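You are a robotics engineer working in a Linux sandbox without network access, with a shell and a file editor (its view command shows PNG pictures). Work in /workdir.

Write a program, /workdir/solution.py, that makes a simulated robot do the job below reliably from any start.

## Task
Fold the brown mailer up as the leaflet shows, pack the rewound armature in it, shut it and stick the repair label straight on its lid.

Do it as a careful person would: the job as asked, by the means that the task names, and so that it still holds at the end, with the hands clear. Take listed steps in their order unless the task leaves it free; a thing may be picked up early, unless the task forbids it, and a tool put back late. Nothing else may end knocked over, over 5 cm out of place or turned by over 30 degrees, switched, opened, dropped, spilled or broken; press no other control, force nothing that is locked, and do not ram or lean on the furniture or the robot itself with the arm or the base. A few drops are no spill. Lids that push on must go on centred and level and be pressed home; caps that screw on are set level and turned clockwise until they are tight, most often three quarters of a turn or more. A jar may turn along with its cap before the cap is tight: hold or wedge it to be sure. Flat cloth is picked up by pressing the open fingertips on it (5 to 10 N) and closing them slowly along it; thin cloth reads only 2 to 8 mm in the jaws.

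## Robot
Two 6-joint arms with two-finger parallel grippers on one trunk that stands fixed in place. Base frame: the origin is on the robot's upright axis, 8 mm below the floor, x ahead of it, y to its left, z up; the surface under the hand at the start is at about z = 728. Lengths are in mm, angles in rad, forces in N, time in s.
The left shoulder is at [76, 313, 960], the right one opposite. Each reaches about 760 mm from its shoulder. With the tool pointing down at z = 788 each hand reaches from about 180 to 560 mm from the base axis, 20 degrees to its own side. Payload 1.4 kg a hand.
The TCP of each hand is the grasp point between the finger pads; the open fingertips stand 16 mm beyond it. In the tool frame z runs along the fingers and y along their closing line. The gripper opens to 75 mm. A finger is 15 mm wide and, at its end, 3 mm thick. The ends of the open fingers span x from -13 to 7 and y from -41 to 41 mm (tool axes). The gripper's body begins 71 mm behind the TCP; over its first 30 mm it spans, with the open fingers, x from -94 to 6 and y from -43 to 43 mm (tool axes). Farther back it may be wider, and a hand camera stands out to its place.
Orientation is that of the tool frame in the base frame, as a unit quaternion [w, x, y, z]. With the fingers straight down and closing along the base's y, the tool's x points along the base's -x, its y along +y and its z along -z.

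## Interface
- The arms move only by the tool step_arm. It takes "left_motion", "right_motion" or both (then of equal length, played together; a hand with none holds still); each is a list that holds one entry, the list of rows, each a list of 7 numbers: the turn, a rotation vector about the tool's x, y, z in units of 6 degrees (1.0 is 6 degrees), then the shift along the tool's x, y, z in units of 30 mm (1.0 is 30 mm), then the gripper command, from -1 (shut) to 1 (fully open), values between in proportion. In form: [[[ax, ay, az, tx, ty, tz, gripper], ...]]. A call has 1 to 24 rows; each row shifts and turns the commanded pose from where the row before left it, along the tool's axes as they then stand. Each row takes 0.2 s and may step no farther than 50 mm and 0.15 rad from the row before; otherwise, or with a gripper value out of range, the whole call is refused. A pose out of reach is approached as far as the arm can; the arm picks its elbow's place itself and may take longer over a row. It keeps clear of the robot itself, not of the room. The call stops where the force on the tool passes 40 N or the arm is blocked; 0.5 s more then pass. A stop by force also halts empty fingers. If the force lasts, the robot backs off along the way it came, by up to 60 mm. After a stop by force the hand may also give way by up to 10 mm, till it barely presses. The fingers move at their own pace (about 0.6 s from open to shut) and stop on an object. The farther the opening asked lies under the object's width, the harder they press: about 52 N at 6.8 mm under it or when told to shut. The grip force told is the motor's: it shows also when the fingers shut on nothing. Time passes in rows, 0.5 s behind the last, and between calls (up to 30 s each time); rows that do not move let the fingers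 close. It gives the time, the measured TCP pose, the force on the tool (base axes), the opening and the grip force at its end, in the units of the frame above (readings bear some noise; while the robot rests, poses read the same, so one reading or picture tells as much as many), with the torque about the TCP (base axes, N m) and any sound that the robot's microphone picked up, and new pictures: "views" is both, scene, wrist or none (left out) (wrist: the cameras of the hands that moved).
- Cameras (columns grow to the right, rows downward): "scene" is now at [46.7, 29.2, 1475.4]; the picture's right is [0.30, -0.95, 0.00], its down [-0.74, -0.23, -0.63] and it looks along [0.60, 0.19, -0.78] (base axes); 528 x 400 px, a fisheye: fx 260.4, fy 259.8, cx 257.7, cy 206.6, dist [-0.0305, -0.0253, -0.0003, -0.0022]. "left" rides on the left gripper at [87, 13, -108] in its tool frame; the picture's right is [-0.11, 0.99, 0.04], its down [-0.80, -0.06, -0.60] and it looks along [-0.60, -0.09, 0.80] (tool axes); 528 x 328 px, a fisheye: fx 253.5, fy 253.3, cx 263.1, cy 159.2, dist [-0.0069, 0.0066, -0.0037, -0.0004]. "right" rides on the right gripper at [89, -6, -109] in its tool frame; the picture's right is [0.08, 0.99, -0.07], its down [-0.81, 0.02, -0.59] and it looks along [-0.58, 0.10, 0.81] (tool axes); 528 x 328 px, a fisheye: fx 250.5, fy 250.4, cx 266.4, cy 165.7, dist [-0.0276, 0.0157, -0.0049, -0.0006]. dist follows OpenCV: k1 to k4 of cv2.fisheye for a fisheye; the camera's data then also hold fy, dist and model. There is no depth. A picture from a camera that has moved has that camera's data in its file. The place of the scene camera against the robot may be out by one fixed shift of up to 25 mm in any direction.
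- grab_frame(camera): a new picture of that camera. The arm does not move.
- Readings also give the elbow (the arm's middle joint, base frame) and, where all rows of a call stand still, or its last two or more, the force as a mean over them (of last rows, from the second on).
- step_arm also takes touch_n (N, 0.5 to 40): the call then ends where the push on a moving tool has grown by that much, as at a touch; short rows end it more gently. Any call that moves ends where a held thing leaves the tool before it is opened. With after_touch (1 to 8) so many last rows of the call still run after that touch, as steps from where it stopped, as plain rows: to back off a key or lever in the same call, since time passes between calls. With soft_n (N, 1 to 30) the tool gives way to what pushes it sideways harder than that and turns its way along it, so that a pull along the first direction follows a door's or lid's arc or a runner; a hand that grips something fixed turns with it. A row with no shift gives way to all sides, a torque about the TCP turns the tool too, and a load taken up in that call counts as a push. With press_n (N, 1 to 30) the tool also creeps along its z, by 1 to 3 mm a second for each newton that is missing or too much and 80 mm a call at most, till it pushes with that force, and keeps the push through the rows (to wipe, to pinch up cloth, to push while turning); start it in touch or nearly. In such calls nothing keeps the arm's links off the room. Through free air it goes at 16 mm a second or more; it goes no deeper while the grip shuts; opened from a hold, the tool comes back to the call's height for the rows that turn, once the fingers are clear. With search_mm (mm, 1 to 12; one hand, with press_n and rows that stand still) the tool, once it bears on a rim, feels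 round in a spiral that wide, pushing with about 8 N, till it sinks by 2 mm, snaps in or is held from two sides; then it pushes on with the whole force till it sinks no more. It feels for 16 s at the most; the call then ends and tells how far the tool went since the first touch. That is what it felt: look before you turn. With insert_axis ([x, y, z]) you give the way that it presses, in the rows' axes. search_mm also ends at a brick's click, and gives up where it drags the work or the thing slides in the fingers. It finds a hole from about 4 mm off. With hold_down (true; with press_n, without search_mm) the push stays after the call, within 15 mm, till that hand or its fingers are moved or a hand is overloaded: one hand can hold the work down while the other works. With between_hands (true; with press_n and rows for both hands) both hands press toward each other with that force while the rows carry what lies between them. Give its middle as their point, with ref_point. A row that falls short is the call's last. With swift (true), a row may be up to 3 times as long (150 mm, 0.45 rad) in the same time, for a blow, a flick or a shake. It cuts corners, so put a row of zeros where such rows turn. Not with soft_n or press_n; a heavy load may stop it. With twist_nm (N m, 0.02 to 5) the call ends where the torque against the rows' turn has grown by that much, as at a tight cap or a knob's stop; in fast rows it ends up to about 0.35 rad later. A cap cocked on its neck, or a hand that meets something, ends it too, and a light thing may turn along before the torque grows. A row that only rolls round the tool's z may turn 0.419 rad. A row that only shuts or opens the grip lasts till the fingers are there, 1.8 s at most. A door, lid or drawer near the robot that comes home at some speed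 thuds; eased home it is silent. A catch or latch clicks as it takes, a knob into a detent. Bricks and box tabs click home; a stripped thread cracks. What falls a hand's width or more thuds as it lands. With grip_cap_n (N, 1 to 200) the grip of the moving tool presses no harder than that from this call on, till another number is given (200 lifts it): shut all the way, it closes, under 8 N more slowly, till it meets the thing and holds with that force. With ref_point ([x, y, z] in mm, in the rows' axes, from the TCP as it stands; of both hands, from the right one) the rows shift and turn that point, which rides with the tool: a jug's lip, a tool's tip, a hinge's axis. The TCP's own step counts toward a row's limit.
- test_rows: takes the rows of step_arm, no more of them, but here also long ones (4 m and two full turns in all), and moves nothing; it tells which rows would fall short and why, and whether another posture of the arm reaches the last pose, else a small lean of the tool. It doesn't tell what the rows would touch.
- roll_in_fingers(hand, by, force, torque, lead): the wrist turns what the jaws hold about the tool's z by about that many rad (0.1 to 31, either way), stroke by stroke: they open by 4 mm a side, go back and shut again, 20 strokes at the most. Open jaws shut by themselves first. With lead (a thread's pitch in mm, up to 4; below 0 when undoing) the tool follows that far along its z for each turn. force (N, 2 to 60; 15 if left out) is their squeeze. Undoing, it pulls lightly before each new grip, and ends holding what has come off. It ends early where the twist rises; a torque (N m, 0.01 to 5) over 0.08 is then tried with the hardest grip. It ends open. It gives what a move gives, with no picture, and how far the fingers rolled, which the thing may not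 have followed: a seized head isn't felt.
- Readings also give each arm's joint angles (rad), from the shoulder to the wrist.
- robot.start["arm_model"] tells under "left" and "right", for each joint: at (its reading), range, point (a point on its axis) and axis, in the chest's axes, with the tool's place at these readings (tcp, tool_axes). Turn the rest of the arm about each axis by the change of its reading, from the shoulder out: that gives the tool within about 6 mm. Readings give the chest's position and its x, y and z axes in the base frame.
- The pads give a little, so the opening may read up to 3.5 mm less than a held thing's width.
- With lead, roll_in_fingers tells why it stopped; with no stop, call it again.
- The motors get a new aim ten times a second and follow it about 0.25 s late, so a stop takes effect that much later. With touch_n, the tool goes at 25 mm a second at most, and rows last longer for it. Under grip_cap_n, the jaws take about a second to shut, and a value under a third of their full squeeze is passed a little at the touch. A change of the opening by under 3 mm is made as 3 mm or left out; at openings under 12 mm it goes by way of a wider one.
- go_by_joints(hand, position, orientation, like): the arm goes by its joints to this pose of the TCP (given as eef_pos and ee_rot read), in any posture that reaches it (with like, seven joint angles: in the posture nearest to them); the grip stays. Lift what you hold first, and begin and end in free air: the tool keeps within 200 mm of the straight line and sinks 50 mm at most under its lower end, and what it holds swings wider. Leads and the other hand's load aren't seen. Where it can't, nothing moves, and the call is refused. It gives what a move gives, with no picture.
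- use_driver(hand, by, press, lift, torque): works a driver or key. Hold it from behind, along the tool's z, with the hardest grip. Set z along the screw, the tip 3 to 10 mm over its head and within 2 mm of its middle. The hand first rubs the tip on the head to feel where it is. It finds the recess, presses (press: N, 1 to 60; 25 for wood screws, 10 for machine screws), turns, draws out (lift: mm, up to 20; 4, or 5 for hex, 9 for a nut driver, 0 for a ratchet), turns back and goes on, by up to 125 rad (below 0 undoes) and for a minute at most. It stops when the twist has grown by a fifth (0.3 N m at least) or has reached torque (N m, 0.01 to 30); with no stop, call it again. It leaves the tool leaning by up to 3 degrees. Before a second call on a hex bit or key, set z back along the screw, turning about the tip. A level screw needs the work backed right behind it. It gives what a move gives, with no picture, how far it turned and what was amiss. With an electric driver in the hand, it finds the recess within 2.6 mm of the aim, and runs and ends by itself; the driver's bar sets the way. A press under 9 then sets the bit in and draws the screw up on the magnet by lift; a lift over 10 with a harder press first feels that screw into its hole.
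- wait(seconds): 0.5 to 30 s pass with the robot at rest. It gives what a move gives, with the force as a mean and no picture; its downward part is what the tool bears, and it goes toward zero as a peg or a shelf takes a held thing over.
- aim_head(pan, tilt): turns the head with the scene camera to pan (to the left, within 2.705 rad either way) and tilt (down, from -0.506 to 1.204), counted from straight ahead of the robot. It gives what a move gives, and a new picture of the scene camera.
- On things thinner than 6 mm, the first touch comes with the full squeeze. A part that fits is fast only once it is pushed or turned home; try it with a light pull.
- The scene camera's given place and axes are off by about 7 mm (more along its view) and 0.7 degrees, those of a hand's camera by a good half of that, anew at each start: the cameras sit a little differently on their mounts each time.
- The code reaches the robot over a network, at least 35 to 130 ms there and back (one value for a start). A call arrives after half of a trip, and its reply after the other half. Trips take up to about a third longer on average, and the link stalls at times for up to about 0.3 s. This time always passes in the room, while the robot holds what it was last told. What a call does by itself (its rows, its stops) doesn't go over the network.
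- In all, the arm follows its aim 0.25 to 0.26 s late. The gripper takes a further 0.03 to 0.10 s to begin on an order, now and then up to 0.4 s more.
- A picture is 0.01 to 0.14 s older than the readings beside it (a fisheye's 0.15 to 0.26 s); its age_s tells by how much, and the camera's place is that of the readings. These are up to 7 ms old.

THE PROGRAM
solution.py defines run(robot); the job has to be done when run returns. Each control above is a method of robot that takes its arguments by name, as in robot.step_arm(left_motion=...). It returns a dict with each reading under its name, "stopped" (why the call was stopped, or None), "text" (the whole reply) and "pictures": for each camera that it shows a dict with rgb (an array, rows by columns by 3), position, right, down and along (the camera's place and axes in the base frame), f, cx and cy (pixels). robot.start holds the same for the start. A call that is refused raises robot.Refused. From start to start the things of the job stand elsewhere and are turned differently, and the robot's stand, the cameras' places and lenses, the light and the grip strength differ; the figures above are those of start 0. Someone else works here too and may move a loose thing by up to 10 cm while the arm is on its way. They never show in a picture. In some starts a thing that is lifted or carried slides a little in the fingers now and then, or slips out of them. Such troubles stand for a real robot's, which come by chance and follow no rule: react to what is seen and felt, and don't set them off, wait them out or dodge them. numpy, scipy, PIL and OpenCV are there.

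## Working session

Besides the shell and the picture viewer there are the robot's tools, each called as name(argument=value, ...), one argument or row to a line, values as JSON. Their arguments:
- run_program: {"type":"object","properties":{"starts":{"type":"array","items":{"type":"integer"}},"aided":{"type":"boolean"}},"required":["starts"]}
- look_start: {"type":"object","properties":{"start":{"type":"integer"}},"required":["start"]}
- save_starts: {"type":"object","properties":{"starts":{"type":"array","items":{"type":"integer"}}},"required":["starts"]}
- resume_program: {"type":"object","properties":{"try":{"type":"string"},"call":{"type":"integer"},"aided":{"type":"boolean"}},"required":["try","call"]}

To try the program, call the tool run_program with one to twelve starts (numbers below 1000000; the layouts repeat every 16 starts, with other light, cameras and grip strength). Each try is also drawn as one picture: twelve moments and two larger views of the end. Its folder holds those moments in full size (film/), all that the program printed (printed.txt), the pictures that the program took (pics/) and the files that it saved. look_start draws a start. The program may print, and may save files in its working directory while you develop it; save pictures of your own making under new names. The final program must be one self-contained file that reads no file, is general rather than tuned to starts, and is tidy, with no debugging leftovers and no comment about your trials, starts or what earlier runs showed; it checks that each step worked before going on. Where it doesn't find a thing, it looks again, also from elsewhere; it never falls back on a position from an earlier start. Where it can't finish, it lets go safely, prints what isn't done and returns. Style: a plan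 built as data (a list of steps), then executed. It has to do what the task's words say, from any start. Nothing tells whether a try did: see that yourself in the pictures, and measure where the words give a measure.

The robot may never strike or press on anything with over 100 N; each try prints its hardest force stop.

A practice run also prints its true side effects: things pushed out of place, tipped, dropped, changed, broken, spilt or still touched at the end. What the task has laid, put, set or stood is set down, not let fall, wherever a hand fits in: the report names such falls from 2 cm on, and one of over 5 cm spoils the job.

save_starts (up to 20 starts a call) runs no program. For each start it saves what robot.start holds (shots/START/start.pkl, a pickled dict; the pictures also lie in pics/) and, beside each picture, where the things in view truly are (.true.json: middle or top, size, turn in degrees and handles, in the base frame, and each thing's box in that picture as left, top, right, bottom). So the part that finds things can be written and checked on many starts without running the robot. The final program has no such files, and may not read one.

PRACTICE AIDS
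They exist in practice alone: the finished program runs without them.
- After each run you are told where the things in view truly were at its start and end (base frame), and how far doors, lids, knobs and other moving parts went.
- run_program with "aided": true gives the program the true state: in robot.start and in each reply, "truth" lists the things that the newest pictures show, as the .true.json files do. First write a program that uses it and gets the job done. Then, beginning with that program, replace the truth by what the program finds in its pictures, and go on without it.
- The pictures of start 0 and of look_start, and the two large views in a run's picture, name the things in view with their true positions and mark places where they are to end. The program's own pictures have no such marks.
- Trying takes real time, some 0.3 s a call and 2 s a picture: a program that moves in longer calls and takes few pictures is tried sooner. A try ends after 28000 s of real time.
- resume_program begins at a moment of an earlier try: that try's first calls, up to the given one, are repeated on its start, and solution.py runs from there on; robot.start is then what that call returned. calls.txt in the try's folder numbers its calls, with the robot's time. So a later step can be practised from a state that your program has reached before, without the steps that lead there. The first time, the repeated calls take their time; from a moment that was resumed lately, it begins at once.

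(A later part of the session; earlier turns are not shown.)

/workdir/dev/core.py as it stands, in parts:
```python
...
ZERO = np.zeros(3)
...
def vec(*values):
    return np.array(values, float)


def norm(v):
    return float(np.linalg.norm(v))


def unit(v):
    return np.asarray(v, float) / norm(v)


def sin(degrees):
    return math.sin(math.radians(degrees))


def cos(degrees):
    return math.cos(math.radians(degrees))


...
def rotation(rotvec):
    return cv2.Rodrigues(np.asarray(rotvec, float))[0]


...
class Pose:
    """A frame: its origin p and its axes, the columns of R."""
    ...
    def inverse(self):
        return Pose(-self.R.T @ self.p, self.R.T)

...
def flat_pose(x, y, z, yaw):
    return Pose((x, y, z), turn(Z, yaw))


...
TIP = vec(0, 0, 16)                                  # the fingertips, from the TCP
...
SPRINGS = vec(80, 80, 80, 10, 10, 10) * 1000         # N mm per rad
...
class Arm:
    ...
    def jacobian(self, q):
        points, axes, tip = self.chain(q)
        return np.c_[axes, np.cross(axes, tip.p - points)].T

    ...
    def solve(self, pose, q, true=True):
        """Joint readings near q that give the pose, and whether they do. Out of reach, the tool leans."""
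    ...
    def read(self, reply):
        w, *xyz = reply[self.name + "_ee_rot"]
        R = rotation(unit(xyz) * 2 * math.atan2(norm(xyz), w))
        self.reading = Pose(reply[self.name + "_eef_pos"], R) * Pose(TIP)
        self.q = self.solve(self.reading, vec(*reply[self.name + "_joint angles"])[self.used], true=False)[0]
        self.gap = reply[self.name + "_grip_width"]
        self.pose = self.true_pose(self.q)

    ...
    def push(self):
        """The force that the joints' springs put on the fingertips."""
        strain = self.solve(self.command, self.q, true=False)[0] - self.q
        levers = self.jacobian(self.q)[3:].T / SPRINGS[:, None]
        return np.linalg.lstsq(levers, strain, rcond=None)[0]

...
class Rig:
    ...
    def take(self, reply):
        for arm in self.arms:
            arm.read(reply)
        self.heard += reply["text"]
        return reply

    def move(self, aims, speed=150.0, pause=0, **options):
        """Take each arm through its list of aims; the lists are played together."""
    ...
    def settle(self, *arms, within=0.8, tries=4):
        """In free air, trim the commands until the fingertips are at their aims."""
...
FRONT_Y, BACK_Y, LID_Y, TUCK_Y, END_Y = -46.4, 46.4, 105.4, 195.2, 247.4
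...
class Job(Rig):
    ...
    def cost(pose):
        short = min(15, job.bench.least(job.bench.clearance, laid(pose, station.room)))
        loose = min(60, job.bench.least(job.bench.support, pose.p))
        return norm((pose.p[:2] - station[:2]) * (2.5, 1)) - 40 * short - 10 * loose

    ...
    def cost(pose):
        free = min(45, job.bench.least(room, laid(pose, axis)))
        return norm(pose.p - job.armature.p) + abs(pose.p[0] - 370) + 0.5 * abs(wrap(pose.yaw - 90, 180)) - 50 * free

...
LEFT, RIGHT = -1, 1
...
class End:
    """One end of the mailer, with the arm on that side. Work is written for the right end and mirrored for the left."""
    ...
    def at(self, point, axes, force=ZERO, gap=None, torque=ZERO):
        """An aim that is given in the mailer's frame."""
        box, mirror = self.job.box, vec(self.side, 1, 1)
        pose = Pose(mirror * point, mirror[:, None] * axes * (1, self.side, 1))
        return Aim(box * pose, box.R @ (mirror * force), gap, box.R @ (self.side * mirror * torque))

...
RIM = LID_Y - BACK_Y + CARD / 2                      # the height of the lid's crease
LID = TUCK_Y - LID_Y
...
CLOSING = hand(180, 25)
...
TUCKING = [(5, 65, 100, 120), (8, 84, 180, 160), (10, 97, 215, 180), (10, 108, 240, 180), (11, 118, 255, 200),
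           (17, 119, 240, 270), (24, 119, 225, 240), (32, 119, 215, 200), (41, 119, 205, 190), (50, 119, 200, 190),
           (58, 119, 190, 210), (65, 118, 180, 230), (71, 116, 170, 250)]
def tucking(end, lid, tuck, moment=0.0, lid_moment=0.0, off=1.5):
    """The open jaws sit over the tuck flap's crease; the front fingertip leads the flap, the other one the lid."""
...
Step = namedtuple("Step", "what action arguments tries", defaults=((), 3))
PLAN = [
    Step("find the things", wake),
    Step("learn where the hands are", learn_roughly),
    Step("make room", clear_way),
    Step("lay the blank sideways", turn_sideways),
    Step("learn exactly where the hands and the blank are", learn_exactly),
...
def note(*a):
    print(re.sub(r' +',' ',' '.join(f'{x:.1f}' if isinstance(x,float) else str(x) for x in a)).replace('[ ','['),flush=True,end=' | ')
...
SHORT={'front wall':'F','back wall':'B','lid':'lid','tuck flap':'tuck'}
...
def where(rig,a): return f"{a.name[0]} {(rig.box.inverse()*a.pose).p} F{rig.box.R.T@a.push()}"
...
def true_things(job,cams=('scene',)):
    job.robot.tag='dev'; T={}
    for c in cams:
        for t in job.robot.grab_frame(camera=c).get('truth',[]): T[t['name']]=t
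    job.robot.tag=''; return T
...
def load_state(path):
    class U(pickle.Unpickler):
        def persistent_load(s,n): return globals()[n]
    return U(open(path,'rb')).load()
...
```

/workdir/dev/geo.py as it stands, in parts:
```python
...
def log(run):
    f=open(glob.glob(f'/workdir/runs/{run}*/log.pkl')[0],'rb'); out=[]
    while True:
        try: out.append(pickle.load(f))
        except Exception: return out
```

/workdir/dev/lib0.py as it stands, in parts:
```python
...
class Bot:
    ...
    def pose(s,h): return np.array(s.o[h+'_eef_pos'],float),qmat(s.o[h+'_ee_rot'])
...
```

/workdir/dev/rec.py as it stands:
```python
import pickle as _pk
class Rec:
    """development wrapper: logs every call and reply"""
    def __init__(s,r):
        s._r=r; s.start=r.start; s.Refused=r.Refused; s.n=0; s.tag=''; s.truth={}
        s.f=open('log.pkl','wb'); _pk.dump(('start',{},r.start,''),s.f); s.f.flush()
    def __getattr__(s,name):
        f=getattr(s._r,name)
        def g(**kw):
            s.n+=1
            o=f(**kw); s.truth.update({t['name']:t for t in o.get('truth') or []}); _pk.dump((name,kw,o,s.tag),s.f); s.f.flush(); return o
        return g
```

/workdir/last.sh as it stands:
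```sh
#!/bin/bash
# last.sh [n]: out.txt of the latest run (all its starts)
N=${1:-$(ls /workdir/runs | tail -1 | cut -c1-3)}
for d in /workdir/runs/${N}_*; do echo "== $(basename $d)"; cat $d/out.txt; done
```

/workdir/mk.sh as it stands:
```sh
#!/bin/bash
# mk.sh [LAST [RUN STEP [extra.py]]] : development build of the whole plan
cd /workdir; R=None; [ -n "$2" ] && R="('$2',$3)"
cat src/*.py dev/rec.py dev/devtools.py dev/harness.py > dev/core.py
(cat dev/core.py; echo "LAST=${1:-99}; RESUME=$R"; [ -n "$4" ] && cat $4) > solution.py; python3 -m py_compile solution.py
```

resume_program(
  try="090_start16",
  call=402,
  aided=true,
)

```text
start 16: the program ran to its end; ended at 697 s after 77 calls; force stops 0; side effects: none; picture: runs/093_start16/film.png
truly, at the start (base frame, mm): brown mailer middle [391.0, 82.0, 729.0], turned 83.0 degrees; rewound armature middle [510.0, 301.0, 746.0], turned -170.0 degrees; brown mailer inside top [387.0, 83.0, 731.0], turned 83.0 degrees; repair label middle [393.0, -305.0, 803.0], turned -73.0 degrees; brown mailer left back ear middle [302.0, -22.0, 729.0], turned to 0.0 degrees (shut 90.0, open 0.0); brown mailer left lid wing middle [228.0, -6.0, 729.0], turned to 0.0 degrees (shut 90.0, open 0.0); brown mailer left wall top middle [370.0, -77.0, 729.0], turned to -0.0 degrees (shut 90.0, open 0.0); brown mailer left inner wall middle [366.0, -109.0, 729.0], turned to -0.0 degrees (shut 90.0, open 0.0); brown mailer left outer wall middle [374.0, -44.0, 729.0], turned to -0.0 degrees (shut 90.0, open 0.0); brown mailer back wall middle [315.0, 92.0, 729.0], turned to -0.0 degrees (shut 90.0, open 0.0); brown mailer lid middle [241.0, 102.0, 729.0], turned to -0.0 degrees (shut 90.0, open 0.0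); brown mailer left front ear middle [450.0, -41.0, 729.0], turned to -0.0 degrees (shut 90.0, open 0.0); brown mailer tuck flap middle [171.0, 111.0, 729.0], turned to -0.0 degrees (shut 90.0, open 0.0); label feeder middle [441.0, -290.0, 765.0], turned -73.0 degrees; brown mailer front wall middle [466.0, 73.0, 729.0], turned to -0.0 degrees (shut 90.0, open 0.0); brown mailer right lid wing middle [256.0, 209.0, 729.0], turned to 0.0 degrees (shut 90.0, open 0.0)
truly, at the end (base frame, mm): brown mailer middle [361.0, 152.0, 729.0], turned -90.0 degrees; rewound armature middle [361.0, 147.0, 749.0], turned 91.0 degrees; brown mailer inside top [365.0, 152.0, 731.0], turned -90.0 degrees; repair label middle [393.0, -305.0, 803.0], turned -73.0 degrees; brown mailer left lid wing middle [379.0, 239.0, 827.0], turned to 88.7 degrees (shut 90.0, open 0.0); brown mailer left wall top middle [361.0, 247.0, 788.0], turned to 94.2 degrees (shut 90.0, open 0.0); brown mailer left outer wall middle [361.0, 250.0, 759.0], turned to 89.5 degrees (shut 90.0, open 0.0); brown mailer left inner wall middle [361.0, 243.0, 759.0], turned to 85.1 degrees (shut 90.0, open 0.0); brown mailer tuck flap middle [364.0, 152.0, 875.0], turned to 79.5 degrees (shut 90.0, open 0.0); label feeder middle [441.0, -290.0, 765.0], turned -73.0 degrees; brown mailer lid middle [399.0, 152.0, 832.0], turned to 12.9 degrees (shut 90.0, open 0.0); brown mailer front wall middle [314.0, 152.0, 759.0], turned to 89.5 degrees (shut 90.0, open 0.0); brown mailer back wall middle [408.0, 152.0, 759.0], turned to 89.1 degrees (shut 90.0, open 0.0); brown mailer right lid wing middle [379.0, 65.0, 827.0], turned to 91.6 degrees (shut 90.0, open 0.0); brown mailer right wall top middle [361.0, 56.0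, 788.0], turned to 94.6 degrees (shut 90.0, open 0.0); brown mailer right outer wall middle [361.0, 53.0, 759.0], turned to 89.5 degrees (shut 90.0, open 0.0)
truly, parts that move: brown mailer left back ear turns from 90 (shut) to 0 (open) degrees: 0 at the start, 0 to 89.4 on the way, 89.4 at the end; brown mailer left lid wing turns from 90 (shut) to 0 (open) degrees: 0 at the start, 0 to 89 on the way, 88.7 at the end; brown mailer left wall top turns from 90 (shut) to 0 (open) degrees: -0 at the start, -0 to 94.3 on the way, 94.2 at the end; brown mailer left inner wall turns from 90 (shut) to 0 (open) degrees: -0 at the start, -0 to 85.1 on the way, 85.1 at the end; brown mailer left outer wall turns from 90 (shut) to 0 (open) degrees: -0 at the start, -0 to 89.6 on the way, 89.5 at the end; brown mailer back wall turns from 90 (shut) to 0 (open) degrees: -0 at the start, -0 to 91.3 on the way, 89.1 at the end; brown mailer lid turns from 90 (shut) to 0 (open) degrees: -0 at the start, -0 to 40.7 on the way, 12.9 at the end; brown mailer left front ear turns from 90 (shut) to 0 (open) degrees: -0 at the start, -0 to 89.4 on the way, 89.4 at the end
```

```bash
cd /workdir && ./last.sh
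```

```text
== 093_start16
 look err -2,1,1 B=90 F=90 Li=85(90) Lw=89 Lo=90 Lt=94(90) Ri=85(90) Rw=92(100) Ro=90 Rt=95(90) tuck=44(40) |  .[-2. -1.] err -2,-0,0 Lbe=89 lid=8 tuck=63 |  .[-1. -2.] err -2,-0,0 tuck=87 |  .[1. -2.] err -2,-0,0 lid=11 tuck=104 |  .[-1. -2.] err -2,-0,0 tuck=111 |  .[-3. -1.] err -2,-0,0 tuck=120 |  .[-0. -0.] err -2,-0,0 lid=15 tuck=122 |  .[6. 3.] err -2,-0,0 Rfe=89 tuck=126 |  .[13. 6.] err -2,-0,0 tuck=132 |  .[17. 9.] err -1,-2,-1 tuck=138 |  .[16. 8.] err -1,-3,0 lid=25 |  .[17. 7.] err -1,-4,0 lid=32 tuck=142 |  .[18. 9.] err -1,-5,-1 lid=36 |  .[16. 11.] err -1,-5,0 lid=41 tuck=134 |  .pressed err -0,-8,-1 lid=22 tuck=122 | STOPPED row 6 (left hand): the held thing left the tool; the commanded pose is now [(1669, 'perform'), (1634, 'shut_lid')] |  look err -2,1,1 Lfe=89 lid=13 tuck=80 | shut the lid: the lid did not stay shut
#479 16:shut_lid (361, 152, -90) err -2,1,1 | 
cpu 7.8 | 
```

```bash
cd /workdir && cat > dev/force.py <<'E'
# force.py RUN STATEFILE FROM TO [hand]: tips and spring force (box frame) after each move; RUN must have been resumed at STATEFILE
import sys; sys.path.insert(0,'/workdir/dev')
from core import *
from geo import log
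import glob
L=log(sys.argv[1]); job,n=load_state(sys.argv[2]); d=glob.glob(f'/workdir/runs/{sys.argv[1]}*')[0]
off=int(open(d+'/calls.txt').read().strip().split('\n')[-1].split()[0])-(len(L)-1)
for i in range(n+1,min(int(sys.argv[4])+1,len(L)+off)):
    nm,kw,o,tag=L[i-off]
    for a in job.arms:
        if nm=='go_by_joints' and kw['hand']==a.name:
            w,*v=kw['orientation']; a.command=Pose(kw['position'],rotation(unit(v)*2*math.atan2(norm(v),w)))*Pose(TIP)
        if a.name+'_motion' in kw:
            for r in kw[a.name+'_motion'][0]: a.command=a.command*Pose(-TIP)*Pose(30*vec(*r[3:6]),rotation(math.radians(6)*vec(*r[:3])))*Pose(TIP)
            a.read(o)
            if i>=int(sys.argv[3]) and a.name[0] in (sys.argv[5] if len(sys.argv)>5 else 'lr'):
                J=job.box.R.T@a.jacobian(a.q)[3:]; s=a.solve(a.command,a.q,true=False)[0]-a.q
                T={SHORT[t['name'][13:]]:t['now'] for k in range(1,4) if i+k-off<len(L) for t in L[i+k-off][2].get('truth') or [] if 'now' in t}
                print(i,a.name[0],job.box.inverse()(a.pose.p).round(),a.gap,'F',job.box.R.T@a.push(),'C',np.diag(J/SPRINGS@J.T),'T',(s*SPRINGS/1000),*[f'{k}={T[k]}' for k in sys.argv[6:] if k in T])
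E
python3 dev/force.py 093 runs/090_start16/state16.pkl 408 462 l lid tuck B | tr -s ' '; python3 dev/force.py 091 runs/090_start16/state16.pkl 408 422 l lid tuck B | tr -s ' '
```

```text
408 l [ 18. 63. 185.] 58.1 F [-0.1 -0.8 0.1] C [5.7 7.4 3.2] T [ 0.3 1.1 -1.7 0.2 -0.1 0.1] lid=7.8 tuck=63.2 B=90.8
410 l [ 18. 52. 176.] 53.6 F [-0.2 -0.3 0.8] C [5.7 7.5 3.1] T [ 0.4 -0.1 -0.5 0.1 -0. 0.1] lid=7.8 tuck=63.2 B=90.8
411 l [ 17. 35. 161.] 50.5 F [-0.1 -0.1 -1.8] C [5.6 7.6 2.9] T [ 0.2 1.2 -0.5 0. 0.1 -0. ] lid=7.8 tuck=63.2 B=90.8
415 l [ 16. 28. 146.] 42.2 F [ 0. 1.1 -4. ] C [5.6 7.7 2.8] T [-0.1 1.8 0.1 -0.3 0.3 -0.1] lid=10.0 tuck=87.4 B=90.8
419 l [ 16. 26. 137.] 36.5 F [-0.1 1.1 -4.3] C [5.6 7.7 2.8] T [ 0. 2.1 -0.3 -0.3 0.3 -0.1] lid=10.9 tuck=104.2 B=90.8
423 l [ 16. 25. 132.] 36.5 F [ 0.3 1.1 -6.1] C [5.6 7.7 2.8] T [ 0.1 2.8 0.1 -0.4 0.3 -0.1] lid=12.3 tuck=111.4 B=91.1
427 l [ 15. 24. 127.] 33.8 F [ 0.1 0.9 -5.9] C [5.7 7.8 2.8] T [ 0.2 2.5 0.5 -0.3 0.3 -0.1] lid=12.2 tuck=119.7 B=91.3
431 l [ 16. 20. 124.] 33.8 F [ 0. 0.3 -4.5] C [5.8 7.9 2.8] T [ 0.5 1.3 1.4 -0.1 0.2 0. ] lid=15.2 tuck=122.5 B=91.3
435 l [ 16. 19. 121.] 33.8 F [ 0.4 0.2 -4.6] C [5.9 8. 2.9] T [ 0.4 1.8 0.9 0. 0.1 -0. ] lid=15.7 tuck=126.2 B=91.3
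439 l [ 17. 18. 118.] 33.8 F [ 0.6 -0.2 -4.3] C [6.1 7.8 3.4] T [ 0.6 2. 0.6 0.3 -0. 0. ] lid=15.7 tuck=132.5 B=91.3
443 l [ 19. 16. 112.] 33.8 F [ 0.5 -1.5 -3.4] C [6.3 7.2 4.1] T [ 1. 1.5 1.3 0.6 -0.2 0.2] lid=17.3 tuck=138.2 B=91.3
447 l [ 20. 9. 102.] 36.5 F [ 0.3 -2.6 -2.7] C [6.4 6.4 4.8] T [ 0.7 1.4 1.2 0.8 -0.3 0.2] lid=24.8 tuck=140.2 B=91.3
451 l [22. 8. 91.] 36.1 F [ 0.5 -1.6 -5.3] C [6.5 5.8 5.3] T [ 0.7 2.3 1.3 1. -0.4 0.2] lid=31.6 tuck=141.6 B=91.3
455 l [22. 6. 86.] 37.6 F [-0.3 -2.4 -4.5] C [6.5 5.3 5.7] T [ 0.7 2.1 1.8 1.1 -0.3 0.3] lid=35.9 tuck=139.5 B=91.3
459 l [22. 3. 80.] 41.4 F [-0.3 -2.1 -5.2] C [6.5 4.9 5.9] T [ 0.2 2. 1.8 1.2 -0.3 0.3] lid=40.7 tuck=134.0 B=91.3
408 l [ 21. 62. 188.] 50.2 F [-0.4 -0.1 -0.1] C [5.6 7.6 3.7] T [-0. 0.8 -1.2 0.1 0.1 0.1] lid=20.1 tuck=58.6 B=91.3
409 l [ 20. 62. 187.] 50.2 F [-0.4 -0.3 0.2] C [5.6 7.6 3.6] T [-0. 0.9 -1.5 0.1 0. 0. ] lid=20.1 tuck=58.6 B=91.3
410 l [ 17. 21. 156.] 50.2 F [-0.5 -0.9 -1.7] C [5.5 7.8 3.4] T [0.5 0.7 0.6 0.4 0.1 0.1] lid=20.1 tuck=58.6 B=91.3
414 l [ 15. -16. 117.] 50.2 F [-0.5 1.3 -1.4] C [5.6 7.7 3.5] T [ 0.2 0.3 0.1 -0.1 0.3 -0.1] lid=50.5 tuck=61.1 B=91.3
418 l [ 14. -16. 103.] 50.2 F [-0.4 3.9 -2.4] C [5.7 7.6 3.6] T [-0.3 0.4 -0.5 -0.5 0.6 -0.2] lid=58.1 tuck=69.3 B=91.1
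422 l [ 8. -12. 84.] 50.5 F [ 0.4 6.5 -3.2] C [6. 7.5 3.7] T [-1.1 0.3 -1.4 -1. 0.7 -0.3] lid=69.3 tuck=80.1 B=90.9
```

```bash
cd /workdir
cat > dev/lidsim.py <<'E'
import sys; sys.path.insert(0,'/workdir/dev')
from core import *
from scipy.optimize import minimize
H=vec(BACK_Y,RIM); d=lambda a:np.array([-sin(a),cos(a)]); n=lambda a:np.array([cos(a),sin(a)])
def area(x,xs,ys):
    xs=np.array(xs,float); g=np.r_[xs[xs<x],x]; return np.trapezoid(np.interp(g,xs,ys),g) if hasattr(np,'trapezoid') else np.trapz(np.interp(g,xs,ys),g)
class Sim:
    def __init__(s,rng):
        u=rng.uniform
        s.st,s.sl,s.rub=u(.7,1.25),u(.65,1.4),u(0,80); s.bias=rng.normal(0,1,(2,2))*(.3,.6); s.off=rng.normal(0,1.5,(2,2))+(rng.normal(0,1.5),0)
        A=np.arange(-40,181.); s.A=A
        s.Et=np.cumsum(s.st*np.interp(A,(0,37,78,180),(-100,0,112,275)))*np.pi/180
        s.El=np.cumsum(s.sl*np.interp(A,(-20,0,10,17,30,50,70,90),(-260,0,130,220,130,130,160,190))+s.rub*(A>30))*np.pi/180
        from scipy.interpolate import CubicSpline
        s.Et,s.El=CubicSpline(A,s.Et),CubicSpline(A,s.El); s.x=None
    def energy(s,x,cmd,K,lean,gap):
        f,t=x[:2]; P=x[2:].reshape(2,2); E=s.El(f)+s.Et(t)
        for k in (0,1): e=P[k]-cmd[k]; E+=.5*e@K[k]@e-s.bias[k]@e
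        L,R=P+s.off; c=n(lean); apex=H+LID*d(f); tip=apex+52*d(f+t); a=L-c*gap/2; b=L+c*gap/2
        pens=[min(1.5-(a-apex)@n(f+t),1.5+(a-tip)@c),1.5-(b-H)@n(f),1.5+(apex-b)@c,1.5-(R-H)@n(f),1.5+(a-apex)@c]
        return E+sum(2.5*max(0,p)**2 for p in pens)
    def go(s,cmd,K,lean,gap):
        if s.x is None: s.x=np.r_[0,44,cmd[0],cmd[1]]
        s.x=minimize(s.energy,s.x,(cmd,K,lean,gap),method='L-BFGS-B',bounds=[(v-25,v+25) for v in s.x]).x
        P=s.x[2:].reshape(2,2); return P,[K[k]@(cmd[k]-P[k])+s.bias[k] for k in (0,1)]
def comp(lean): c=n(lean); return 5.5*np.outer(c,c)+np.array([[2.2,.8],[.8,2.8]])
def trial(path,seed,gain=.7,show=False):
    s=Sim(np.random.default_rng(seed)); lag=np.zeros((2,2)); last=None; out=[]; slide=0
    for P,F,lean,gap,rlean in path:
        C=[comp(lean),comp(rlean)]; K=[np.linalg.inv(c) for c in C]; cmd=np.array([P[k]+lag[k]+C[k]@F[k] for k in (0,1)])
        if last: s.go((cmd+last[0])/2,K,(lean+last[1])/2,(gap+last[2])/2)
        Q,G=s.go(cmd,K,lean,gap); last=cmd,lean,gap; lag=np.clip(lag+gain*(P-Q),-15,15); out.append(s.x[:2])
        slide=max(slide,abs(G[0][0]+G[1][0])/(.5*(4.5-G[0][1]-G[1][1])))
    return np.array(out),slide
def stats(path,N=30,**k):
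    R=[trial(path,s,**k) for s in range(N)]; A=np.array([r[0] for r in R])
    print(' '.join(f'{a[0]:.0f}-{b[0]:.0f}/{a[1]:.0f}-{b[1]:.0f}' for a,b in zip(A.min(0),A.max(0))),'slide %.1f'%max(r[1] for r in R))
def stage(f,t,Mt,Ml,r,lean,gap,share,rho=72,rlean=-20):
    apex=H+LID*d(f); c=n(lean)
    if r<=52: a=apex+r*d(f+t)+1.5*n(f+t); F1=-Mt/r*n(f+t); at=a
    else: at=apex+52*d(f+t); a=at-1.5*c-(r-52)*d(lean); F1=Mt/(52*-c@n(f+t))*c
    v=at-H; need=Ml-(v[0]*F1[1]-v[1]*F1[0]); span=(H+1.5*n(f)-a)@n(f)/(c@n(f))
    gap=gap or span+max(0,97-t)/2; lever=(a+span*c-H)@d(f)
    FL=F1-(1-share)*need/lever*n(f); FR=-share*need/rho*n(f)
    return np.array([a+c*gap/2,H+rho*d(f)+(1.5 if share else 8)*n(f)]),[FL,FR],lean,gap,rlean
BEND=[stage(0,44,0,0,38,-10,55,0),stage(5,65,75,100,37,-10,0,0),stage(8,84,125,130,34,-10,0,0),stage(10,97,150,150,34,-10,0,0),stage(10,108,170,150,34,-10,0,0),stage(11,118,185,160,35,-10,0,0)]
E
cat > tmp/q.py <<'E'
import sys; sys.path.insert(0,'dev')
from lidsim import *
ML=lambda f:np.interp(f,(0,10,17,30,50,70),(0,130,220,150,170,200))
print('one hand'); stats(BEND+[stage(f,119,175,ML(f),35,np.interp(f,(10,70),(-10,32)),0,0) for f in (17,24,32,41,50,58,65,71)],12)
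for name,r in (('pad',lambda f:np.interp(f,(40,70),(64,32))),('tip45',lambda f:np.interp(f,(52,70),(45,28)))):
  for g in (0,.7):
    print(name,g); stats(BEND+[stage(f,122,175,ML(f),r(f),np.interp(f,(10,55),(-12,22)),70,1) for f in (12,20,30,40,50,60,68)],12,gain=g)
E
time python3 tmp/q.py
```

```text
one hand
0-2/37-41 7-11/47-59 7-26/38-84 8-33/38-98 8-36/38-108 9-41/38-117 13-50/38-119 14-54/37-125 30-63/37-116 32-73/37-126 45-80/37-121 49-87/37-126 59-92/37-122 64-99/37-122 slide 2.3
pad 0
0-2/37-41 7-11/46-59 6-26/38-91 7-33/38-107 6-38/38-119 6-44/38-129 1-53/37-132 5-63/37-131 14-74/21-132 26-85/16-129 36-86/13-125 40-91/13-125 30-91/24-128 slide 2.5
pad 0.7
0-2/37-41 7-11/47-59 7-26/38-84 8-33/38-98 8-36/38-108 9-41/38-117 2-48/37-127 6-75/36-126 10-85/-9-76 32-92/-2-37 46-91/-24-37 51-94/-12-37 68-91/-47-37 slide 3.1
tip45 0
0-2/37-41 7-11/46-59 6-26/38-91 7-33/38-107 6-38/38-119 6-44/38-129 -2-43/37-95 5-52/37-45 12-62/18-38 18-73/6-38 33-83/5-38 37-86/-27-38 8-86/-34-38 slide 3.4
tip45 0.7
0-2/37-41 7-11/47-59 7-26/38-84 8-33/38-98 8-36/38-108 9-41/38-117 -0-36/37-118 5-62/36-117 16-71/18-121 33-79/9-122 44-87/4-120 58-87/-35-122 65-87/-45-123 slide 3.1
real	0m17.744s
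user	0m34.523s
sys	0m0.121s
```

```bash
cd /workdir && python3 - <<'E'
s=open('dev/lidsim.py').read()
s=s.replace("s.x=np.r_[0,44,cmd[0],cmd[1]]","s.x=np.r_[11,118,cmd[0],cmd[1]]")
s=s.replace("        if last: s.go(","""        if not last:
            stiff=[30*np.eye(2)]*2; Q,G=s.go(P,stiff,lean,gap); lag=np.array([C[k]@(G[k]-s.bias[k]-F[k]) for k in (0,1)])*.85; cmd=cmd+lag
        if last: s.go(""")
s+="BEND=BEND[-1:]\n"
open('dev/lidsim.py','w').write(s)
E
python3 tmp/q.py
```

```text
one hand
8-13/111-122 12-35/89-122 13-30/111-131 25-46/98-126 32-37/119-129 45-67/78-122 49-89/52-127 59-96/38-123 63-101/37-128 slide 2.1
pad 0
8-13/111-122 -4-15/72-129 2-33/22-130 14-40/13-133 16-45/3-129 30-57/3-128 33-63/3-129 10-71/7-132 slide 3.2
pad 0.7
8-13/111-122 -4-15/72-130 3-31/22-129 8-30/-9-79 30-43/-19-29 46-55/-29-7 50-59/-24-4 67-70/-48--45 slide 1.7
tip45 0
8-13/111-122 -3-14/86-122 2-28/36-122 12-33/22-124 17-43/13-126 30-53/15-127 30-63/4-129 6-71/16-134 slide 3.7
tip45 0.7
8-13/111-122 -3-13/86-122 3-27/36-124 16-30/2-126 12-42/5-126 32-52/0-124 47-61/-38-124 65-70/-47-125 slide 1.6
```

```bash
cd /workdir && cat > tmp/q.py <<'E'
import sys; sys.path.insert(0,'dev')
from lidsim import *
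ML=lambda f:np.interp(f,(0,10,17,30,50,70),(0,130,220,150,170,200))
DEEP=[stage(6,118,185,80,35,-12,0,0)]+[stage(6,t,185,80,r,-14,0,0) for t,r in ((121,42),(123,48),(125,52),(125,62))]
for name,r in (('pad',lambda f:np.interp(f,(45,70),(62,34))),('pad2',lambda f:np.interp(f,(50,68),(62,42)))):
  for lo,hi in ((-14,20),(-20,12)):
   for g in (.7,):
    print(name,lo,hi,g); stats(DEEP+[stage(f,125,175,ML(f),r(f),np.interp(f,(10,55),(lo,hi)),70 if f>7 else 0,1) for f in (6,13,20,30,40,50,60,68)],12,gain=g)
print('one hand deep'); stats(DEEP+[stage(f,125,175,ML(f),66,f-10,0,0) for f in (6,13,20,30,40,48)],12)
E
time python3 tmp/q.py
```

```text
pad -14 20 0.7
4-8/111-121 4-8/116-123 4-8/119-125 -12-8/114-124 -13-11/95-122 -5-9/45-133 -4-15/-5-128 4-33/-25-130 3-30/-20-80 28-39/-9-30 43-54/-27-6 50-61/-37-1 67-71/-51--46 slide 3.6
pad -20 12 0.7
4-8/111-121 4-8/116-123 4-8/119-125 -12-8/114-124 -13-11/95-122 -9-8/45-130 5-15/-5-127 11-32/-36-128 1-16/14-87 16-36/-7-37 35-52/-33-4 41-62/-50-1 30-69/-57-15 slide 3.6
pad2 -14 20 0.7
4-8/111-121 4-8/116-123 4-8/119-125 -12-8/114-124 -13-11/95-122 -5-9/45-133 -4-15/-5-128 4-33/-25-130 3-30/-20-80 28-39/-9-30 43-54/-27-6 50-59/-29-4 66-71/-50--46 slide 3.6
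pad2 -20 12 0.7
4-8/111-121 4-8/116-123 4-8/119-125 -12-8/114-124 -13-11/95-122 -9-8/45-130 5-15/-5-127 11-32/-36-128 1-16/14-87 16-36/-7-37 35-52/-33-4 41-62/-50-2 30-70/-57-18 slide 3.6
one hand deep
4-8/111-121 4-8/116-123 4-8/119-125 -12-8/114-124 -13-11/95-122 -3-8/45-122 5-17/29-122 12-30/17-113 21-30/35-113 31-73/37-113 40-104/36-118 slide 3.6
real	0m19.371s
user	0m37.901s
sys	0m0.115s
```

```bash
cd /workdir && cat > tmp/q.py <<'E'
import sys; sys.path.insert(0,'dev')
from lidsim import *
ML=lambda f:np.interp(f,(0,10,17,30,50,70),(0,130,220,150,170,200))
DEEP=[stage(6,118,185,80,35,-12,0,0)]+[stage(6,t,185,80,r,-14,0,0) for t,r in ((121,42),(123,48),(125,52),(125,62))]
path=DEEP+[stage(f,125,175,ML(f),62,np.interp(f,(10,55),(-14,20)),70 if f>7 else 0,1) for f in (6,13,20,30,40,50)]
for p in path[3:8]: print(p[0].round().tolist(),np.round(p[1],1).tolist(),round(p[3]))
for s in range(8): print(' '.join(f'{a:.0f}/{b:.0f}' for a,b in trial(path,s)[0]))
E
python3 tmp/q.py
```

```text
[[20.0, 111.0], [47.0, 133.0]] [[0.6, -2.9], [0.0, 0.0]] 48
[[19.0, 100.0], [47.0, 133.0]] [[-3.6, -1.9], [0.0, 0.0]] 52
[[19.0, 100.0], [40.0, 132.0]] [[4.0, -1.0], [-3.4, -0.4]] 52
[[22.0, 93.0], [32.0, 131.0]] [[3.8, -0.8], [-4.2, -1.0]] 70
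[[18.0, 89.0], [23.0, 129.0]] [[3.8, -0.4], [-4.4, -1.6]] 70
5/119 5/121 5/123 -3/124 7/120 7/125 15/128 33/129 3/79 28/29 52/-21
4/117 4/119 4/122 -2/123 5/119 4/122 -1/72 8/22 22/5 37/-2 49/-14
5/116 6/118 6/121 6/124 7/122 9/133 14/127 30/130 6/80 28/30 49/-20
6/120 7/120 7/122 7/124 11/122 6/130 10/119 4/69 18/19 39/-9 45/2
4/121 4/123 4/125 -12/114 5/119 4/123 -3/73 8/23 22/5 32/8 43/6
8/111 8/116 8/119 8/121 3/120 5/122 2/72 11/22 27/5 36/5 47/1
5/116 6/118 6/121 6/124 1/120 5/123 14/125 8/97 10/47 34/-3 52/-27
4/119 4/121 4/124 -3/124 3/119 4/122 -1/72 8/22 30/-20 34/3 51/-17
```

```bash
cd /workdir && cat > exp/x1.py <<'E'
def fine(job,tag):
    true_things(job,('left',)); T=job.robot.truth; a=job.left
    note(tag,T['brown mailer lid']['now'],T['brown mailer tuck flap']['now'],job.box.inverse()(a.pose.p).round(),(job.box.R.T@a.push())[1:])
def test(job):
    end=End(job,LEFT); arm=end.arm
    job.box=flat_pose(*(job.box((-1,8,0))[:2]),job.level,job.box.yaw)
    job.move({arm: [end.at((150, -30, 200), CLOSING), end.at((50, 10, 215), CLOSING, gap=50), tucking(end, 0, 43, off=15)]})
    job.settle(arm); job.move({arm: tucking(end, 0, 43)}, 60); lag=ZERO
    for aim in (tucking(end, *stage) for stage in TUCKING[:5]):
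        job.move({arm: aim._replace(pose=Pose(lag) * aim.pose)},70); lag = np.clip(lag + 0.8 * (aim.pose.p - arm.pose.p), -15, 15)
    fine(job,'w'); job.take(job.robot.wait(seconds=8)); fine(job,'8s'); base=arm.aim
    for dy,dz in ((0,3),(0,0),(-2,0),(-3.5,0)):
        job.move({arm: base._replace(force=base.force+job.box.R@vec(0,dy,dz))},70); fine(job,f'{dy},{dz}:'); job.take(job.robot.wait(seconds=4)); fine(job,'4s')
PLAN[16]=Step('t',test,(),1)
E
./mk.sh 99 090_start16 16 exp/x1.py
```

```text
(no output)
```

resume_program(
  try="090_start16",
  call=402,
  aided=true,
)

```text
start 16: the program ran to its end; ended at 671 s after 28 calls; force stops 0; side effects: post box lid is still touched; post box flap is still touched; picture: runs/094_start16/film.png
truly, at the start (base frame, mm): brown mailer middle [391.0, 82.0, 729.0], turned 83.0 degrees; rewound armature middle [510.0, 301.0, 746.0], turned -170.0 degrees; brown mailer inside top [387.0, 83.0, 731.0], turned 83.0 degrees; repair label middle [393.0, -305.0, 803.0], turned -73.0 degrees; brown mailer left back ear middle [302.0, -22.0, 729.0], turned to 0.0 degrees (shut 90.0, open 0.0); brown mailer left lid wing middle [228.0, -6.0, 729.0], turned to 0.0 degrees (shut 90.0, open 0.0); brown mailer left wall top middle [370.0, -77.0, 729.0], turned to -0.0 degrees (shut 90.0, open 0.0); brown mailer left inner wall middle [366.0, -109.0, 729.0], turned to -0.0 degrees (shut 90.0, open 0.0); brown mailer left outer wall middle [374.0, -44.0, 729.0], turned to -0.0 degrees (shut 90.0, open 0.0); brown mailer back wall middle [315.0, 92.0, 729.0], turned to -0.0 degrees (shut 90.0, open 0.0); brown mailer lid middle [241.0, 102.0, 729.0], turned to -0.0 degrees (shut 90.0, open 0.0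); brown mailer left front ear middle [450.0, -41.0, 729.0], turned to -0.0 degrees (shut 90.0, open 0.0); brown mailer tuck flap middle [171.0, 111.0, 729.0], turned to -0.0 degrees (shut 90.0, open 0.0); label feeder middle [441.0, -290.0, 765.0], turned -73.0 degrees; brown mailer front wall middle [466.0, 73.0, 729.0], turned to -0.0 degrees (shut 90.0, open 0.0); brown mailer right lid wing middle [256.0, 209.0, 729.0], turned to 0.0 degrees (shut 90.0, open 0.0)
truly, at the end (base frame, mm): brown mailer middle [406.0, 124.0, 729.0], turned -84.0 degrees; rewound armature middle [407.0, 120.0, 749.0], turned 95.0 degrees; brown mailer inside top [410.0, 124.0, 731.0], turned -84.0 degrees; repair label middle [393.0, -305.0, 803.0], turned -73.0 degrees; brown mailer tuck flap middle [409.0, 124.0, 857.0], turned to 119.0 degrees (shut 90.0, open 0.0); brown mailer lid middle [440.0, 127.0, 832.0], turned to 13.9 degrees (shut 90.0, open 0.0); brown mailer right lid wing middle [428.0, 39.0, 826.0], turned to 91.8 degrees (shut 90.0, open 0.0); brown mailer left lid wing middle [411.0, 212.0, 826.0], turned to 89.0 degrees (shut 90.0, open 0.0); brown mailer back wall middle [452.0, 128.0, 759.0], turned to 91.3 degrees (shut 90.0, open 0.0); brown mailer right wall top middle [415.0, 29.0, 788.0], turned to 94.6 degrees (shut 90.0, open 0.0); brown mailer front wall middle [360.0, 120.0, 759.0], turned to 89.5 degrees (shut 90.0, open 0.0); brown mailer left wall top middle [397.0, 219.0, 788.0], turned to 94.3 degrees (shut 90.0, open 0.0); brown mailer right outer wall middle [416.0, 26.0, 759.0], turned to 89.6 degrees (shut 90.0, open 0.0); brown mailer left inner wall middle [398.0, 215.0, 759.0], turned to 85.0 degrees (shut 90.0, open 0.0); brown mailer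 left outer wall middle [397.0, 222.0, 759.0], turned to 89.6 degrees (shut 90.0, open 0.0); label feeder middle [441.0, -290.0, 765.0], turned -73.0 degrees
truly, parts that move: brown mailer left back ear turns from 90 (shut) to 0 (open) degrees: 0 at the start, 0 to 0 on the way, 0 at the end; brown mailer left lid wing turns from 90 (shut) to 0 (open) degrees: 0 at the start, 0 to 89 on the way, 89 at the end; brown mailer left wall top turns from 90 (shut) to 0 (open) degrees: -0 at the start, -0 to 94.3 on the way, 94.3 at the end; brown mailer left inner wall turns from 90 (shut) to 0 (open) degrees: -0 at the start, -0 to 85 on the way, 85 at the end; brown mailer left outer wall turns from 90 (shut) to 0 (open) degrees: -0 at the start, -0 to 89.6 on the way, 89.6 at the end; brown mailer back wall turns from 90 (shut) to 0 (open) degrees: -0 at the start, -0 to 91.3 on the way, 91.3 at the end; brown mailer lid turns from 90 (shut) to 0 (open) degrees: -0 at the start, -0 to 14.3 on the way, 13.9 at the end; brown mailer left front ear turns from 90 (shut) to 0 (open) degrees: -0 at the start, -0 to -0 on the way, -0 at the end
```

```bash
cd /workdir && ./last.sh
```

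```text
== 094_start16
w 14.3 114.8 [13. 15. 125.] [1.1 -5.5] | 8s 14.3 114.8 [13. 15. 125.] [1.1 -5.5] | 0,3: 14.1 115.8 [14. 15. 126.] [1.2 -2.5] | 4s 13.9 115.8 [14. 15. 126.] [1.2 -2.5] | 0,0: 13.1 118.6 [12. 16. 124.] [0.8 -4.9] | 4s 13.1 118.6 [13. 16. 124.] [0.9 -4.9] | -2,0: 13.3 118.2 [14. 15. 124.] [-0.9 -4.9] | 4s 13.3 118.2 [14. 14. 124.] [-0.8 -4.9] | -3.5,0: 13.9 119.1 [13. 11. 123.] [-2.1 -4.5] | 4s 13.9 119.0 [13. 11. 123.] [-2.1 -4.5] | #430 16:test (406, 124, -84) err 2,-2,0 B=91 F=90 Li=85 Lw=89 Lo=90 Lt=94 lid=14 Rw=92 Ro=90 Rt=95 tuck=119 | 
cpu 0.7 | 
```

```bash
cd /workdir
cat > dev/lidsim.py <<'E'
import sys; sys.path.insert(0,'/workdir/dev')
from core import *
H=BACK_Y+1j*RIM; rad=np.pi/180
n=lambda a:np.exp(1j*a*rad); d=lambda a:1j*n(a); dot=lambda a,b:(a*np.conj(b)).real; cross=lambda a,b:(np.conj(a)*b).imag
def comp(lean): c=np.array([cos(lean),sin(lean)]); return 5.5*np.outer(c,c)+np.array([[2.2,.8],[.8,2.8]])
mul=lambda M,z:M[0,0]*z.real+M[0,1]*z.imag+1j*(M[1,0]*z.real+M[1,1]*z.imag)
class Sim:
    def __init__(s,N,fmax=0,tmax=78,err=1.,seed=0):
        g=np.random.default_rng(seed); G=lambda k:err*k*g.normal(size=N); s.G=G
        s.st=np.exp(G(.15)); s.sl=s.st*np.exp(G(.12)); s.mu=.45*np.exp(G(.15)); s.rub=abs(G(30)); s.bias=G(.25)+1j*G(.6); s.off=G(2)+1j*G(1.5); s.ct=np.clip(.6+G(.02),.55,.65)
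        s.fmax=fmax+G(3)*(fmax>0); s.tp=.645*(tmax+G(4)-11)-6; s.fp=np.maximum(0,.6*(s.fmax-11)-6); s.f=s.fp+6*(fmax>0); s.t=s.tp+6
        s.seen=(s.f+G(2.5),s.t+G(4)); s.P=None; z=np.zeros(N); s.b=z.copy(); s.v=[z.copy(),z.copy(),z+0j,z.copy()]; s.T=[z.copy() for _ in range(5)]; s.s=None; s.out=z>1; s.lost=z>1
    def go(s,P,F,lean,gap,steps=260,stop=0.):
        new=(P+mul(comp(np.mean(lean)),F),lean,gap)
        if s.P is None: s.P=P+0*s.f; s.last=new
        for k in range(steps):
            w=min(1,k/(.65*steps)); cmd,lean,gap=(a+w*(b-a) for a,b in zip(s.last,new)); K=np.linalg.inv(comp(np.mean(lean)))
            f,t=s.f,s.t; le=lean+.17*dot(s.P-cmd+mul(comp(np.mean(lean)),F*w),n(lean))*0; c=n(le); L=s.P+s.off-s.b; apex=H+LID*d(f); tip=apex+52*d(f+t); a=L-c*gap/2; b=L+c*gap/2
            p1=1.5-dot(a-apex,n(f+t)); p2=1.5+dot(a-tip,c); pad=p2<p1; N1=4*np.clip(np.minimum(p1,p2),0,6)*~s.lost
            s.lost|=pad&(N1>0)&(dot(c,-n(f+t))<.15)
            nn=np.where(pad,c,-n(f+t)); at=np.where(pad,tip,a); N2=4*np.maximum(0,1.5-dot(b-H,n(f))); N3=4*np.maximum(0,1.5+dot(apex-b,c))
            da,db=(a-s.s[0],b-s.s[1]) if s.s else (0,0); dl=le-s.s[2] if s.s else 0; s.s=a,b,le; df,dt,_,ds=s.v
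            s.T[0]=np.clip(s.T[0]+3*(dot(da-1j*rad*(df*(at-H)+dt*(at-apex)),1j*nn)+3*rad*(dl-df-dt)),-s.mu*N1,s.mu*N1)
            s.T[1]=np.clip(s.T[1]+3*dot(db,d(f)),-s.mu*N2,s.mu*N2)
            fl=18*s.sl+s.rub*(f>35); s.T[2]=np.clip(s.T[2]+60*df,-fl,fl); s.T[3]=np.clip(s.T[3]+30*dt,-17*s.st,17*s.st)
            F1=nn*(N1+1j*s.T[0]); F2=-N2*n(f)+s.T[1]*d(f); F3=-N3*c
            low=tip.imag<60; s.out=np.where(low,s.out,tip.real<-43.5); N4=4*np.maximum(0,-43.4-tip.real)*(low&~s.out)
            s.fmax=np.maximum(s.fmax,f); s.fp=np.maximum(s.fp,s.ct*(f-11)-6); s.tp=np.maximum(s.tp,s.ct*(t-11)-6)
            Ml=s.sl*(2.95*(f-s.fp)+13*f*np.clip((32-s.fmax)/15,0,1)**1.5)-8*np.sin(f*rad)+s.T[2]; Mt=s.st*2.8*(t-s.tp)+s.T[3]
            Qf=cross(at-H,F1)+cross(b-H,F2)+cross(apex-H,F3)+cross(tip-H,N4)-Ml-50*np.maximum(0,f-91); Qt=cross(at-apex,F1)+cross(tip-apex,N4)-Mt; S=F1+F2+F3
            fb=.5*(4.5-S.imag); s.T[4]=np.clip(s.T[4]+4*ds,-fb,fb); Qb=S.real-s.T[4]-(stop+.2*s.b)*np.clip(s.b+1,0,1)*(stop>0)
            Q=[Qf/2500,Qt/500,(mul(K,cmd-s.P)+s.bias-S)/16,Qb/20]; s.v=[.86*v+q for v,q in zip(s.v,Q)]
            s.f=s.f+s.v[0]; s.t=s.t+s.v[1]; s.P=s.P+s.v[2]; s.b=s.b+s.v[3]
        s.last=new; s.r=dot(a-apex,d(f+t)); s.inside=low&~s.out&(tip.imag<54)
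def stage(f,t,Mt,Ml,r,lean,extra=0,off=1.5):
    """extra>0: the back finger stands that far off; the front one works by friction"""
    apex=H+LID*d(f); c=n(lean); a=apex+r*d(f+t)+off*n(f+t); N=Mt/r; need=Ml-N*(r+LID*np.cos(t*rad))
    span=dot(H+off*n(f)-a,n(f))/dot(c,n(f)); F=-N*n(f+t)+(need/(LID*np.sin(t*rad))*d(f+t) if extra>0 else -need/dot(a+span*c-H,d(f))*n(f))
    gap=np.minimum(span+abs(extra),75); return a+c*gap/2,F,lean,gap
def play(s,first,path,gain=.8,show=True,stop=1,clip=15):
    s.go(*first(*s.seen,15),60); s.bias0=s.bias; lag=-mul(comp(0),s.bias)*.7; P,F,l,g=first(*s.seen,1.5); s.go(P+lag,F,l,g,150); o=[]
    for P,F,l,g in path:
        s.go(P+lag,F,l,g,stop=stop*max(.01,np.mean(F.real))); lag=lag+gain*(P-s.P); lag=np.clip(lag.real,-clip,clip)+1j*np.clip(lag.imag,-clip,clip)
        pc=lambda v:'%.0f'%v[0] if len(v)==1 else '%.0f-%.0f'%tuple(np.percentile(v,(3,97))); o.append(f'{pc(s.f)}/{pc(s.t)}r{pc(s.r)}')
    if show: print(' '.join(o),'slide',pc(s.b),'ok %.2f'%s.inside.mean())
    return s.inside.mean()
E
cat > tmp/q.py <<'E'
import sys; sys.path.insert(0,'dev')
from lidsim import *
print('093 real 8/63 10/87 11/104 12/111 12/120 15/122 16/126 16/132 17/138 25/140 32/142 36/140 41/134')
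R=lambda t:np.interp(t,(60,85),(38,33)); Le=lambda f:np.interp(f,(10,70),(-10,32))
play(Sim(1,err=0),lambda f,t,o:stage(f,t,0,0,38,-10,-26,o),[stage(f,t,a,b,R(t),Le(f),-max(0,97-t)/2) for f,t,a,b in TUCKING])
print('092 real 8/63 11/81 16/97 8/120 13/133 20/133 28/133 38/127')
play(Sim(1,err=0),lambda f,t,o:stage(f,t,0,0,38,-10,26,o),[stage(f,t,a,b,38,Le(f),15 if t<90 else .01) for f,t,a,b in [(3, 65, 100, 120), (6, 84, 180, 170), (12, 95, 220, 260), (21, 106, 240, 190)]])
print('091 real 20/59 50/61 58/69 69/80 81/76')
play(Sim(1,err=0),lambda f,t,o:stage(f,t,0,0,35,0,26,o),[stage(f,t,a,b,35,np.interp(f+t,(60,180),(0,22)),10) for f,t,a,b in [(13, 66, 105, 260), (43, 70, 120, 190), (45, 90, 180, 180), (47, 119, 245, 180), (67, 115, 180, 240)]],gain=0)
E
time python3 tmp/q.py
```

```text
093 real 8/63 10/87 11/104 12/111 12/120 15/122 16/126 16/132 17/138 25/140 32/142 36/140 41/134
8/56r31 10/82r29 12/96r29 13/104r29 15/110r31 21/110r31 32/109r30 37/110r30 46/112r31 54/112r30 62/112r30 69/111r30 75/109r30 slide 0 ok 1.00
092 real 8/63 11/81 16/97 8/120 13/133 20/133 28/133 38/127
7/55r29 11/75r28 18/88r28 33/98r26 slide 0 ok 0.00
091 real 20/59 50/61 58/69 69/80 81/76
15/62r31 47/66r29 53/77r28 57/113r27 75/110r28 slide -0 ok 1.00
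real	0m2.092s
user	0m1.948s
sys	0m0.159s
```

```bash
cd /workdir && python3 - <<'E'
s=open('dev/lidsim.py').read()
s=s.replace("13*f*np.clip((32-s.fmax)/15,0,1)**1.5","s.kb*f*np.clip((s.fb+s.wb-s.fmax)/s.wb,0,1)**1.5").replace("s.G=G\n","s.G=G; s.kb,s.fb,s.wb,s.roll=13,17,15,3\n").replace("+3*rad*(dl","+s.roll*rad*(dl")
s=s.replace("o=[]\n","o=[]; s.log=[]\n").replace("        pc=lambda","        s.log.append((s.f,s.t,(s.P-P).real,(s.P-P).imag))\n        pc=lambda")
open('dev/lidsim.py','w').write(s)
E
cat > tmp/q.py <<'E'
import sys; sys.path.insert(0,'dev')
from lidsim import *
R=lambda t:np.interp(t,(60,85),(38,33)); Le=lambda f:np.interp(f,(10,70),(-10,32))
def old(f,t,a,b):
    P,F,l,g=stage(f,t,a,b,38,Le(f),15 if t<90 else .01); return P,F-(.5*F.real if t>110 else 0),l,g
C=[([(8,63,-2,-1),(10,87,-1,-2),(11,104,1,-2),(12,111,-1,-2),(12,120,-3,-1),(15,122,0,0),(16,126,6,3),(16,132,13,6),(17,138,17,9),(25,140,16,8)],lambda f,t,o:stage(f,t,0,0,38,-10,-26,o),[stage(f,t,a,b,R(t),Le(f),-max(0,97-t)/2) for f,t,a,b in TUCKING[:10]],.8),
([(8,63,-3,-2),(11,81,-2,-1),(16,97,0,-2),(8,120,11,1),(13,133,13,6)],lambda f,t,o:stage(f,t,0,0,38,-10,26,o),[old(*p) for p in [(3, 65, 100, 120), (6, 84, 180, 170), (12, 95, 220, 260), (21, 106, 240, 190),(32, 121, 260, 160)]],.8),
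([(20,59,-3,-3),(50,61,0,-2),(58,69,-5,-5),(69,80,-13,-14)],lambda f,t,o:stage(f,t,0,0,35,0,26,o),[stage(f,t,a,b,35,np.interp(f+t,(60,180),(0,22)),10) for f,t,a,b in [(13, 66, 105, 260), (43, 70, 120, 190), (45, 90, 180, 180), (47, 119, 245, 180)]],0)]
names='st sl mu kb fb wb roll oy oz by bz'.split(); m=vec(1,1,.45,13,17,15,3,0,0,0,0); sd=vec(.25,.25,.12,4,4,6,2,2,2,.25,.6); m0,sd0=m.copy(),sd.copy(); g=np.random.default_rng(0); N=500
for it in range(9):
    Pm=m+sd*g.normal(size=(N,11)); Pm[:,:7]=np.maximum(Pm[:,:7],.1); cost=(((Pm-m0)/sd0)**2).sum(1); logs=[]
    for real,first,path,gain in C:
        s=Sim(N,err=0); s.st,s.sl,s.mu,s.kb,s.fb,s.wb,s.roll=Pm.T[:7]; s.off=Pm[:,7]+1j*Pm[:,8]; s.bias=Pm[:,9]+1j*Pm[:,10]; s.seen=(s.f*0,s.f*0+40)
        play(s,first,path,gain,False); L=np.array(s.log); logs.append(L); cost+=(2*np.log1p(((L-np.array(real)[...,None])/vec(2.5,4,2.5,2.5)[:,None])**2/2)).sum((0,1))
    k=np.argsort(cost)[:35]; m=Pm[k].mean(0); sd=.4*sd+.6*Pm[k].std(0)
print(cost[k[0]],{a:(round(b,2),round(c,2)) for a,b,c in zip(names,m.tolist(),sd.tolist())})
for L in logs: print(' '.join('%.0f/%.0f(%.0f,%.0f)'%tuple(r) for r in L[...,k[0]]))
E
time python3 tmp/q.py
```

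```text
59.07345253782454 {'st': (0.89, 0.03), 'sl': (0.89, 0.05), 'mu': (0.53, 0.03), 'kb': (14.32, 0.89), 'fb': (21.45, 0.87), 'wb': (15.34, 2.33), 'roll': (4.22, 0.54), 'oy': (2.23, 0.39), 'oz': (-3.43, 0.35), 'by': (-0.42, 0.11), 'bz': (0.02, 0.21)}
8/60(2,0) 10/88(2,-1) 13/103(2,-0) 15/114(-3,-2) 13/121(-4,-1) 15/122(-0,1) 16/126(6,3) 16/132(13,5) 20/133(16,9) 19/137(25,5)
7/58(1,-1) 12/80(2,0) 19/94(2,1) 11/125(10,-4) 15/130(11,7)
16/65(0,-1) 51/66(-0,-3) 59/75(-6,-5) 68/106(-12,-11)
real	0m18.954s
user	0m19.048s
sys	0m0.059s
```

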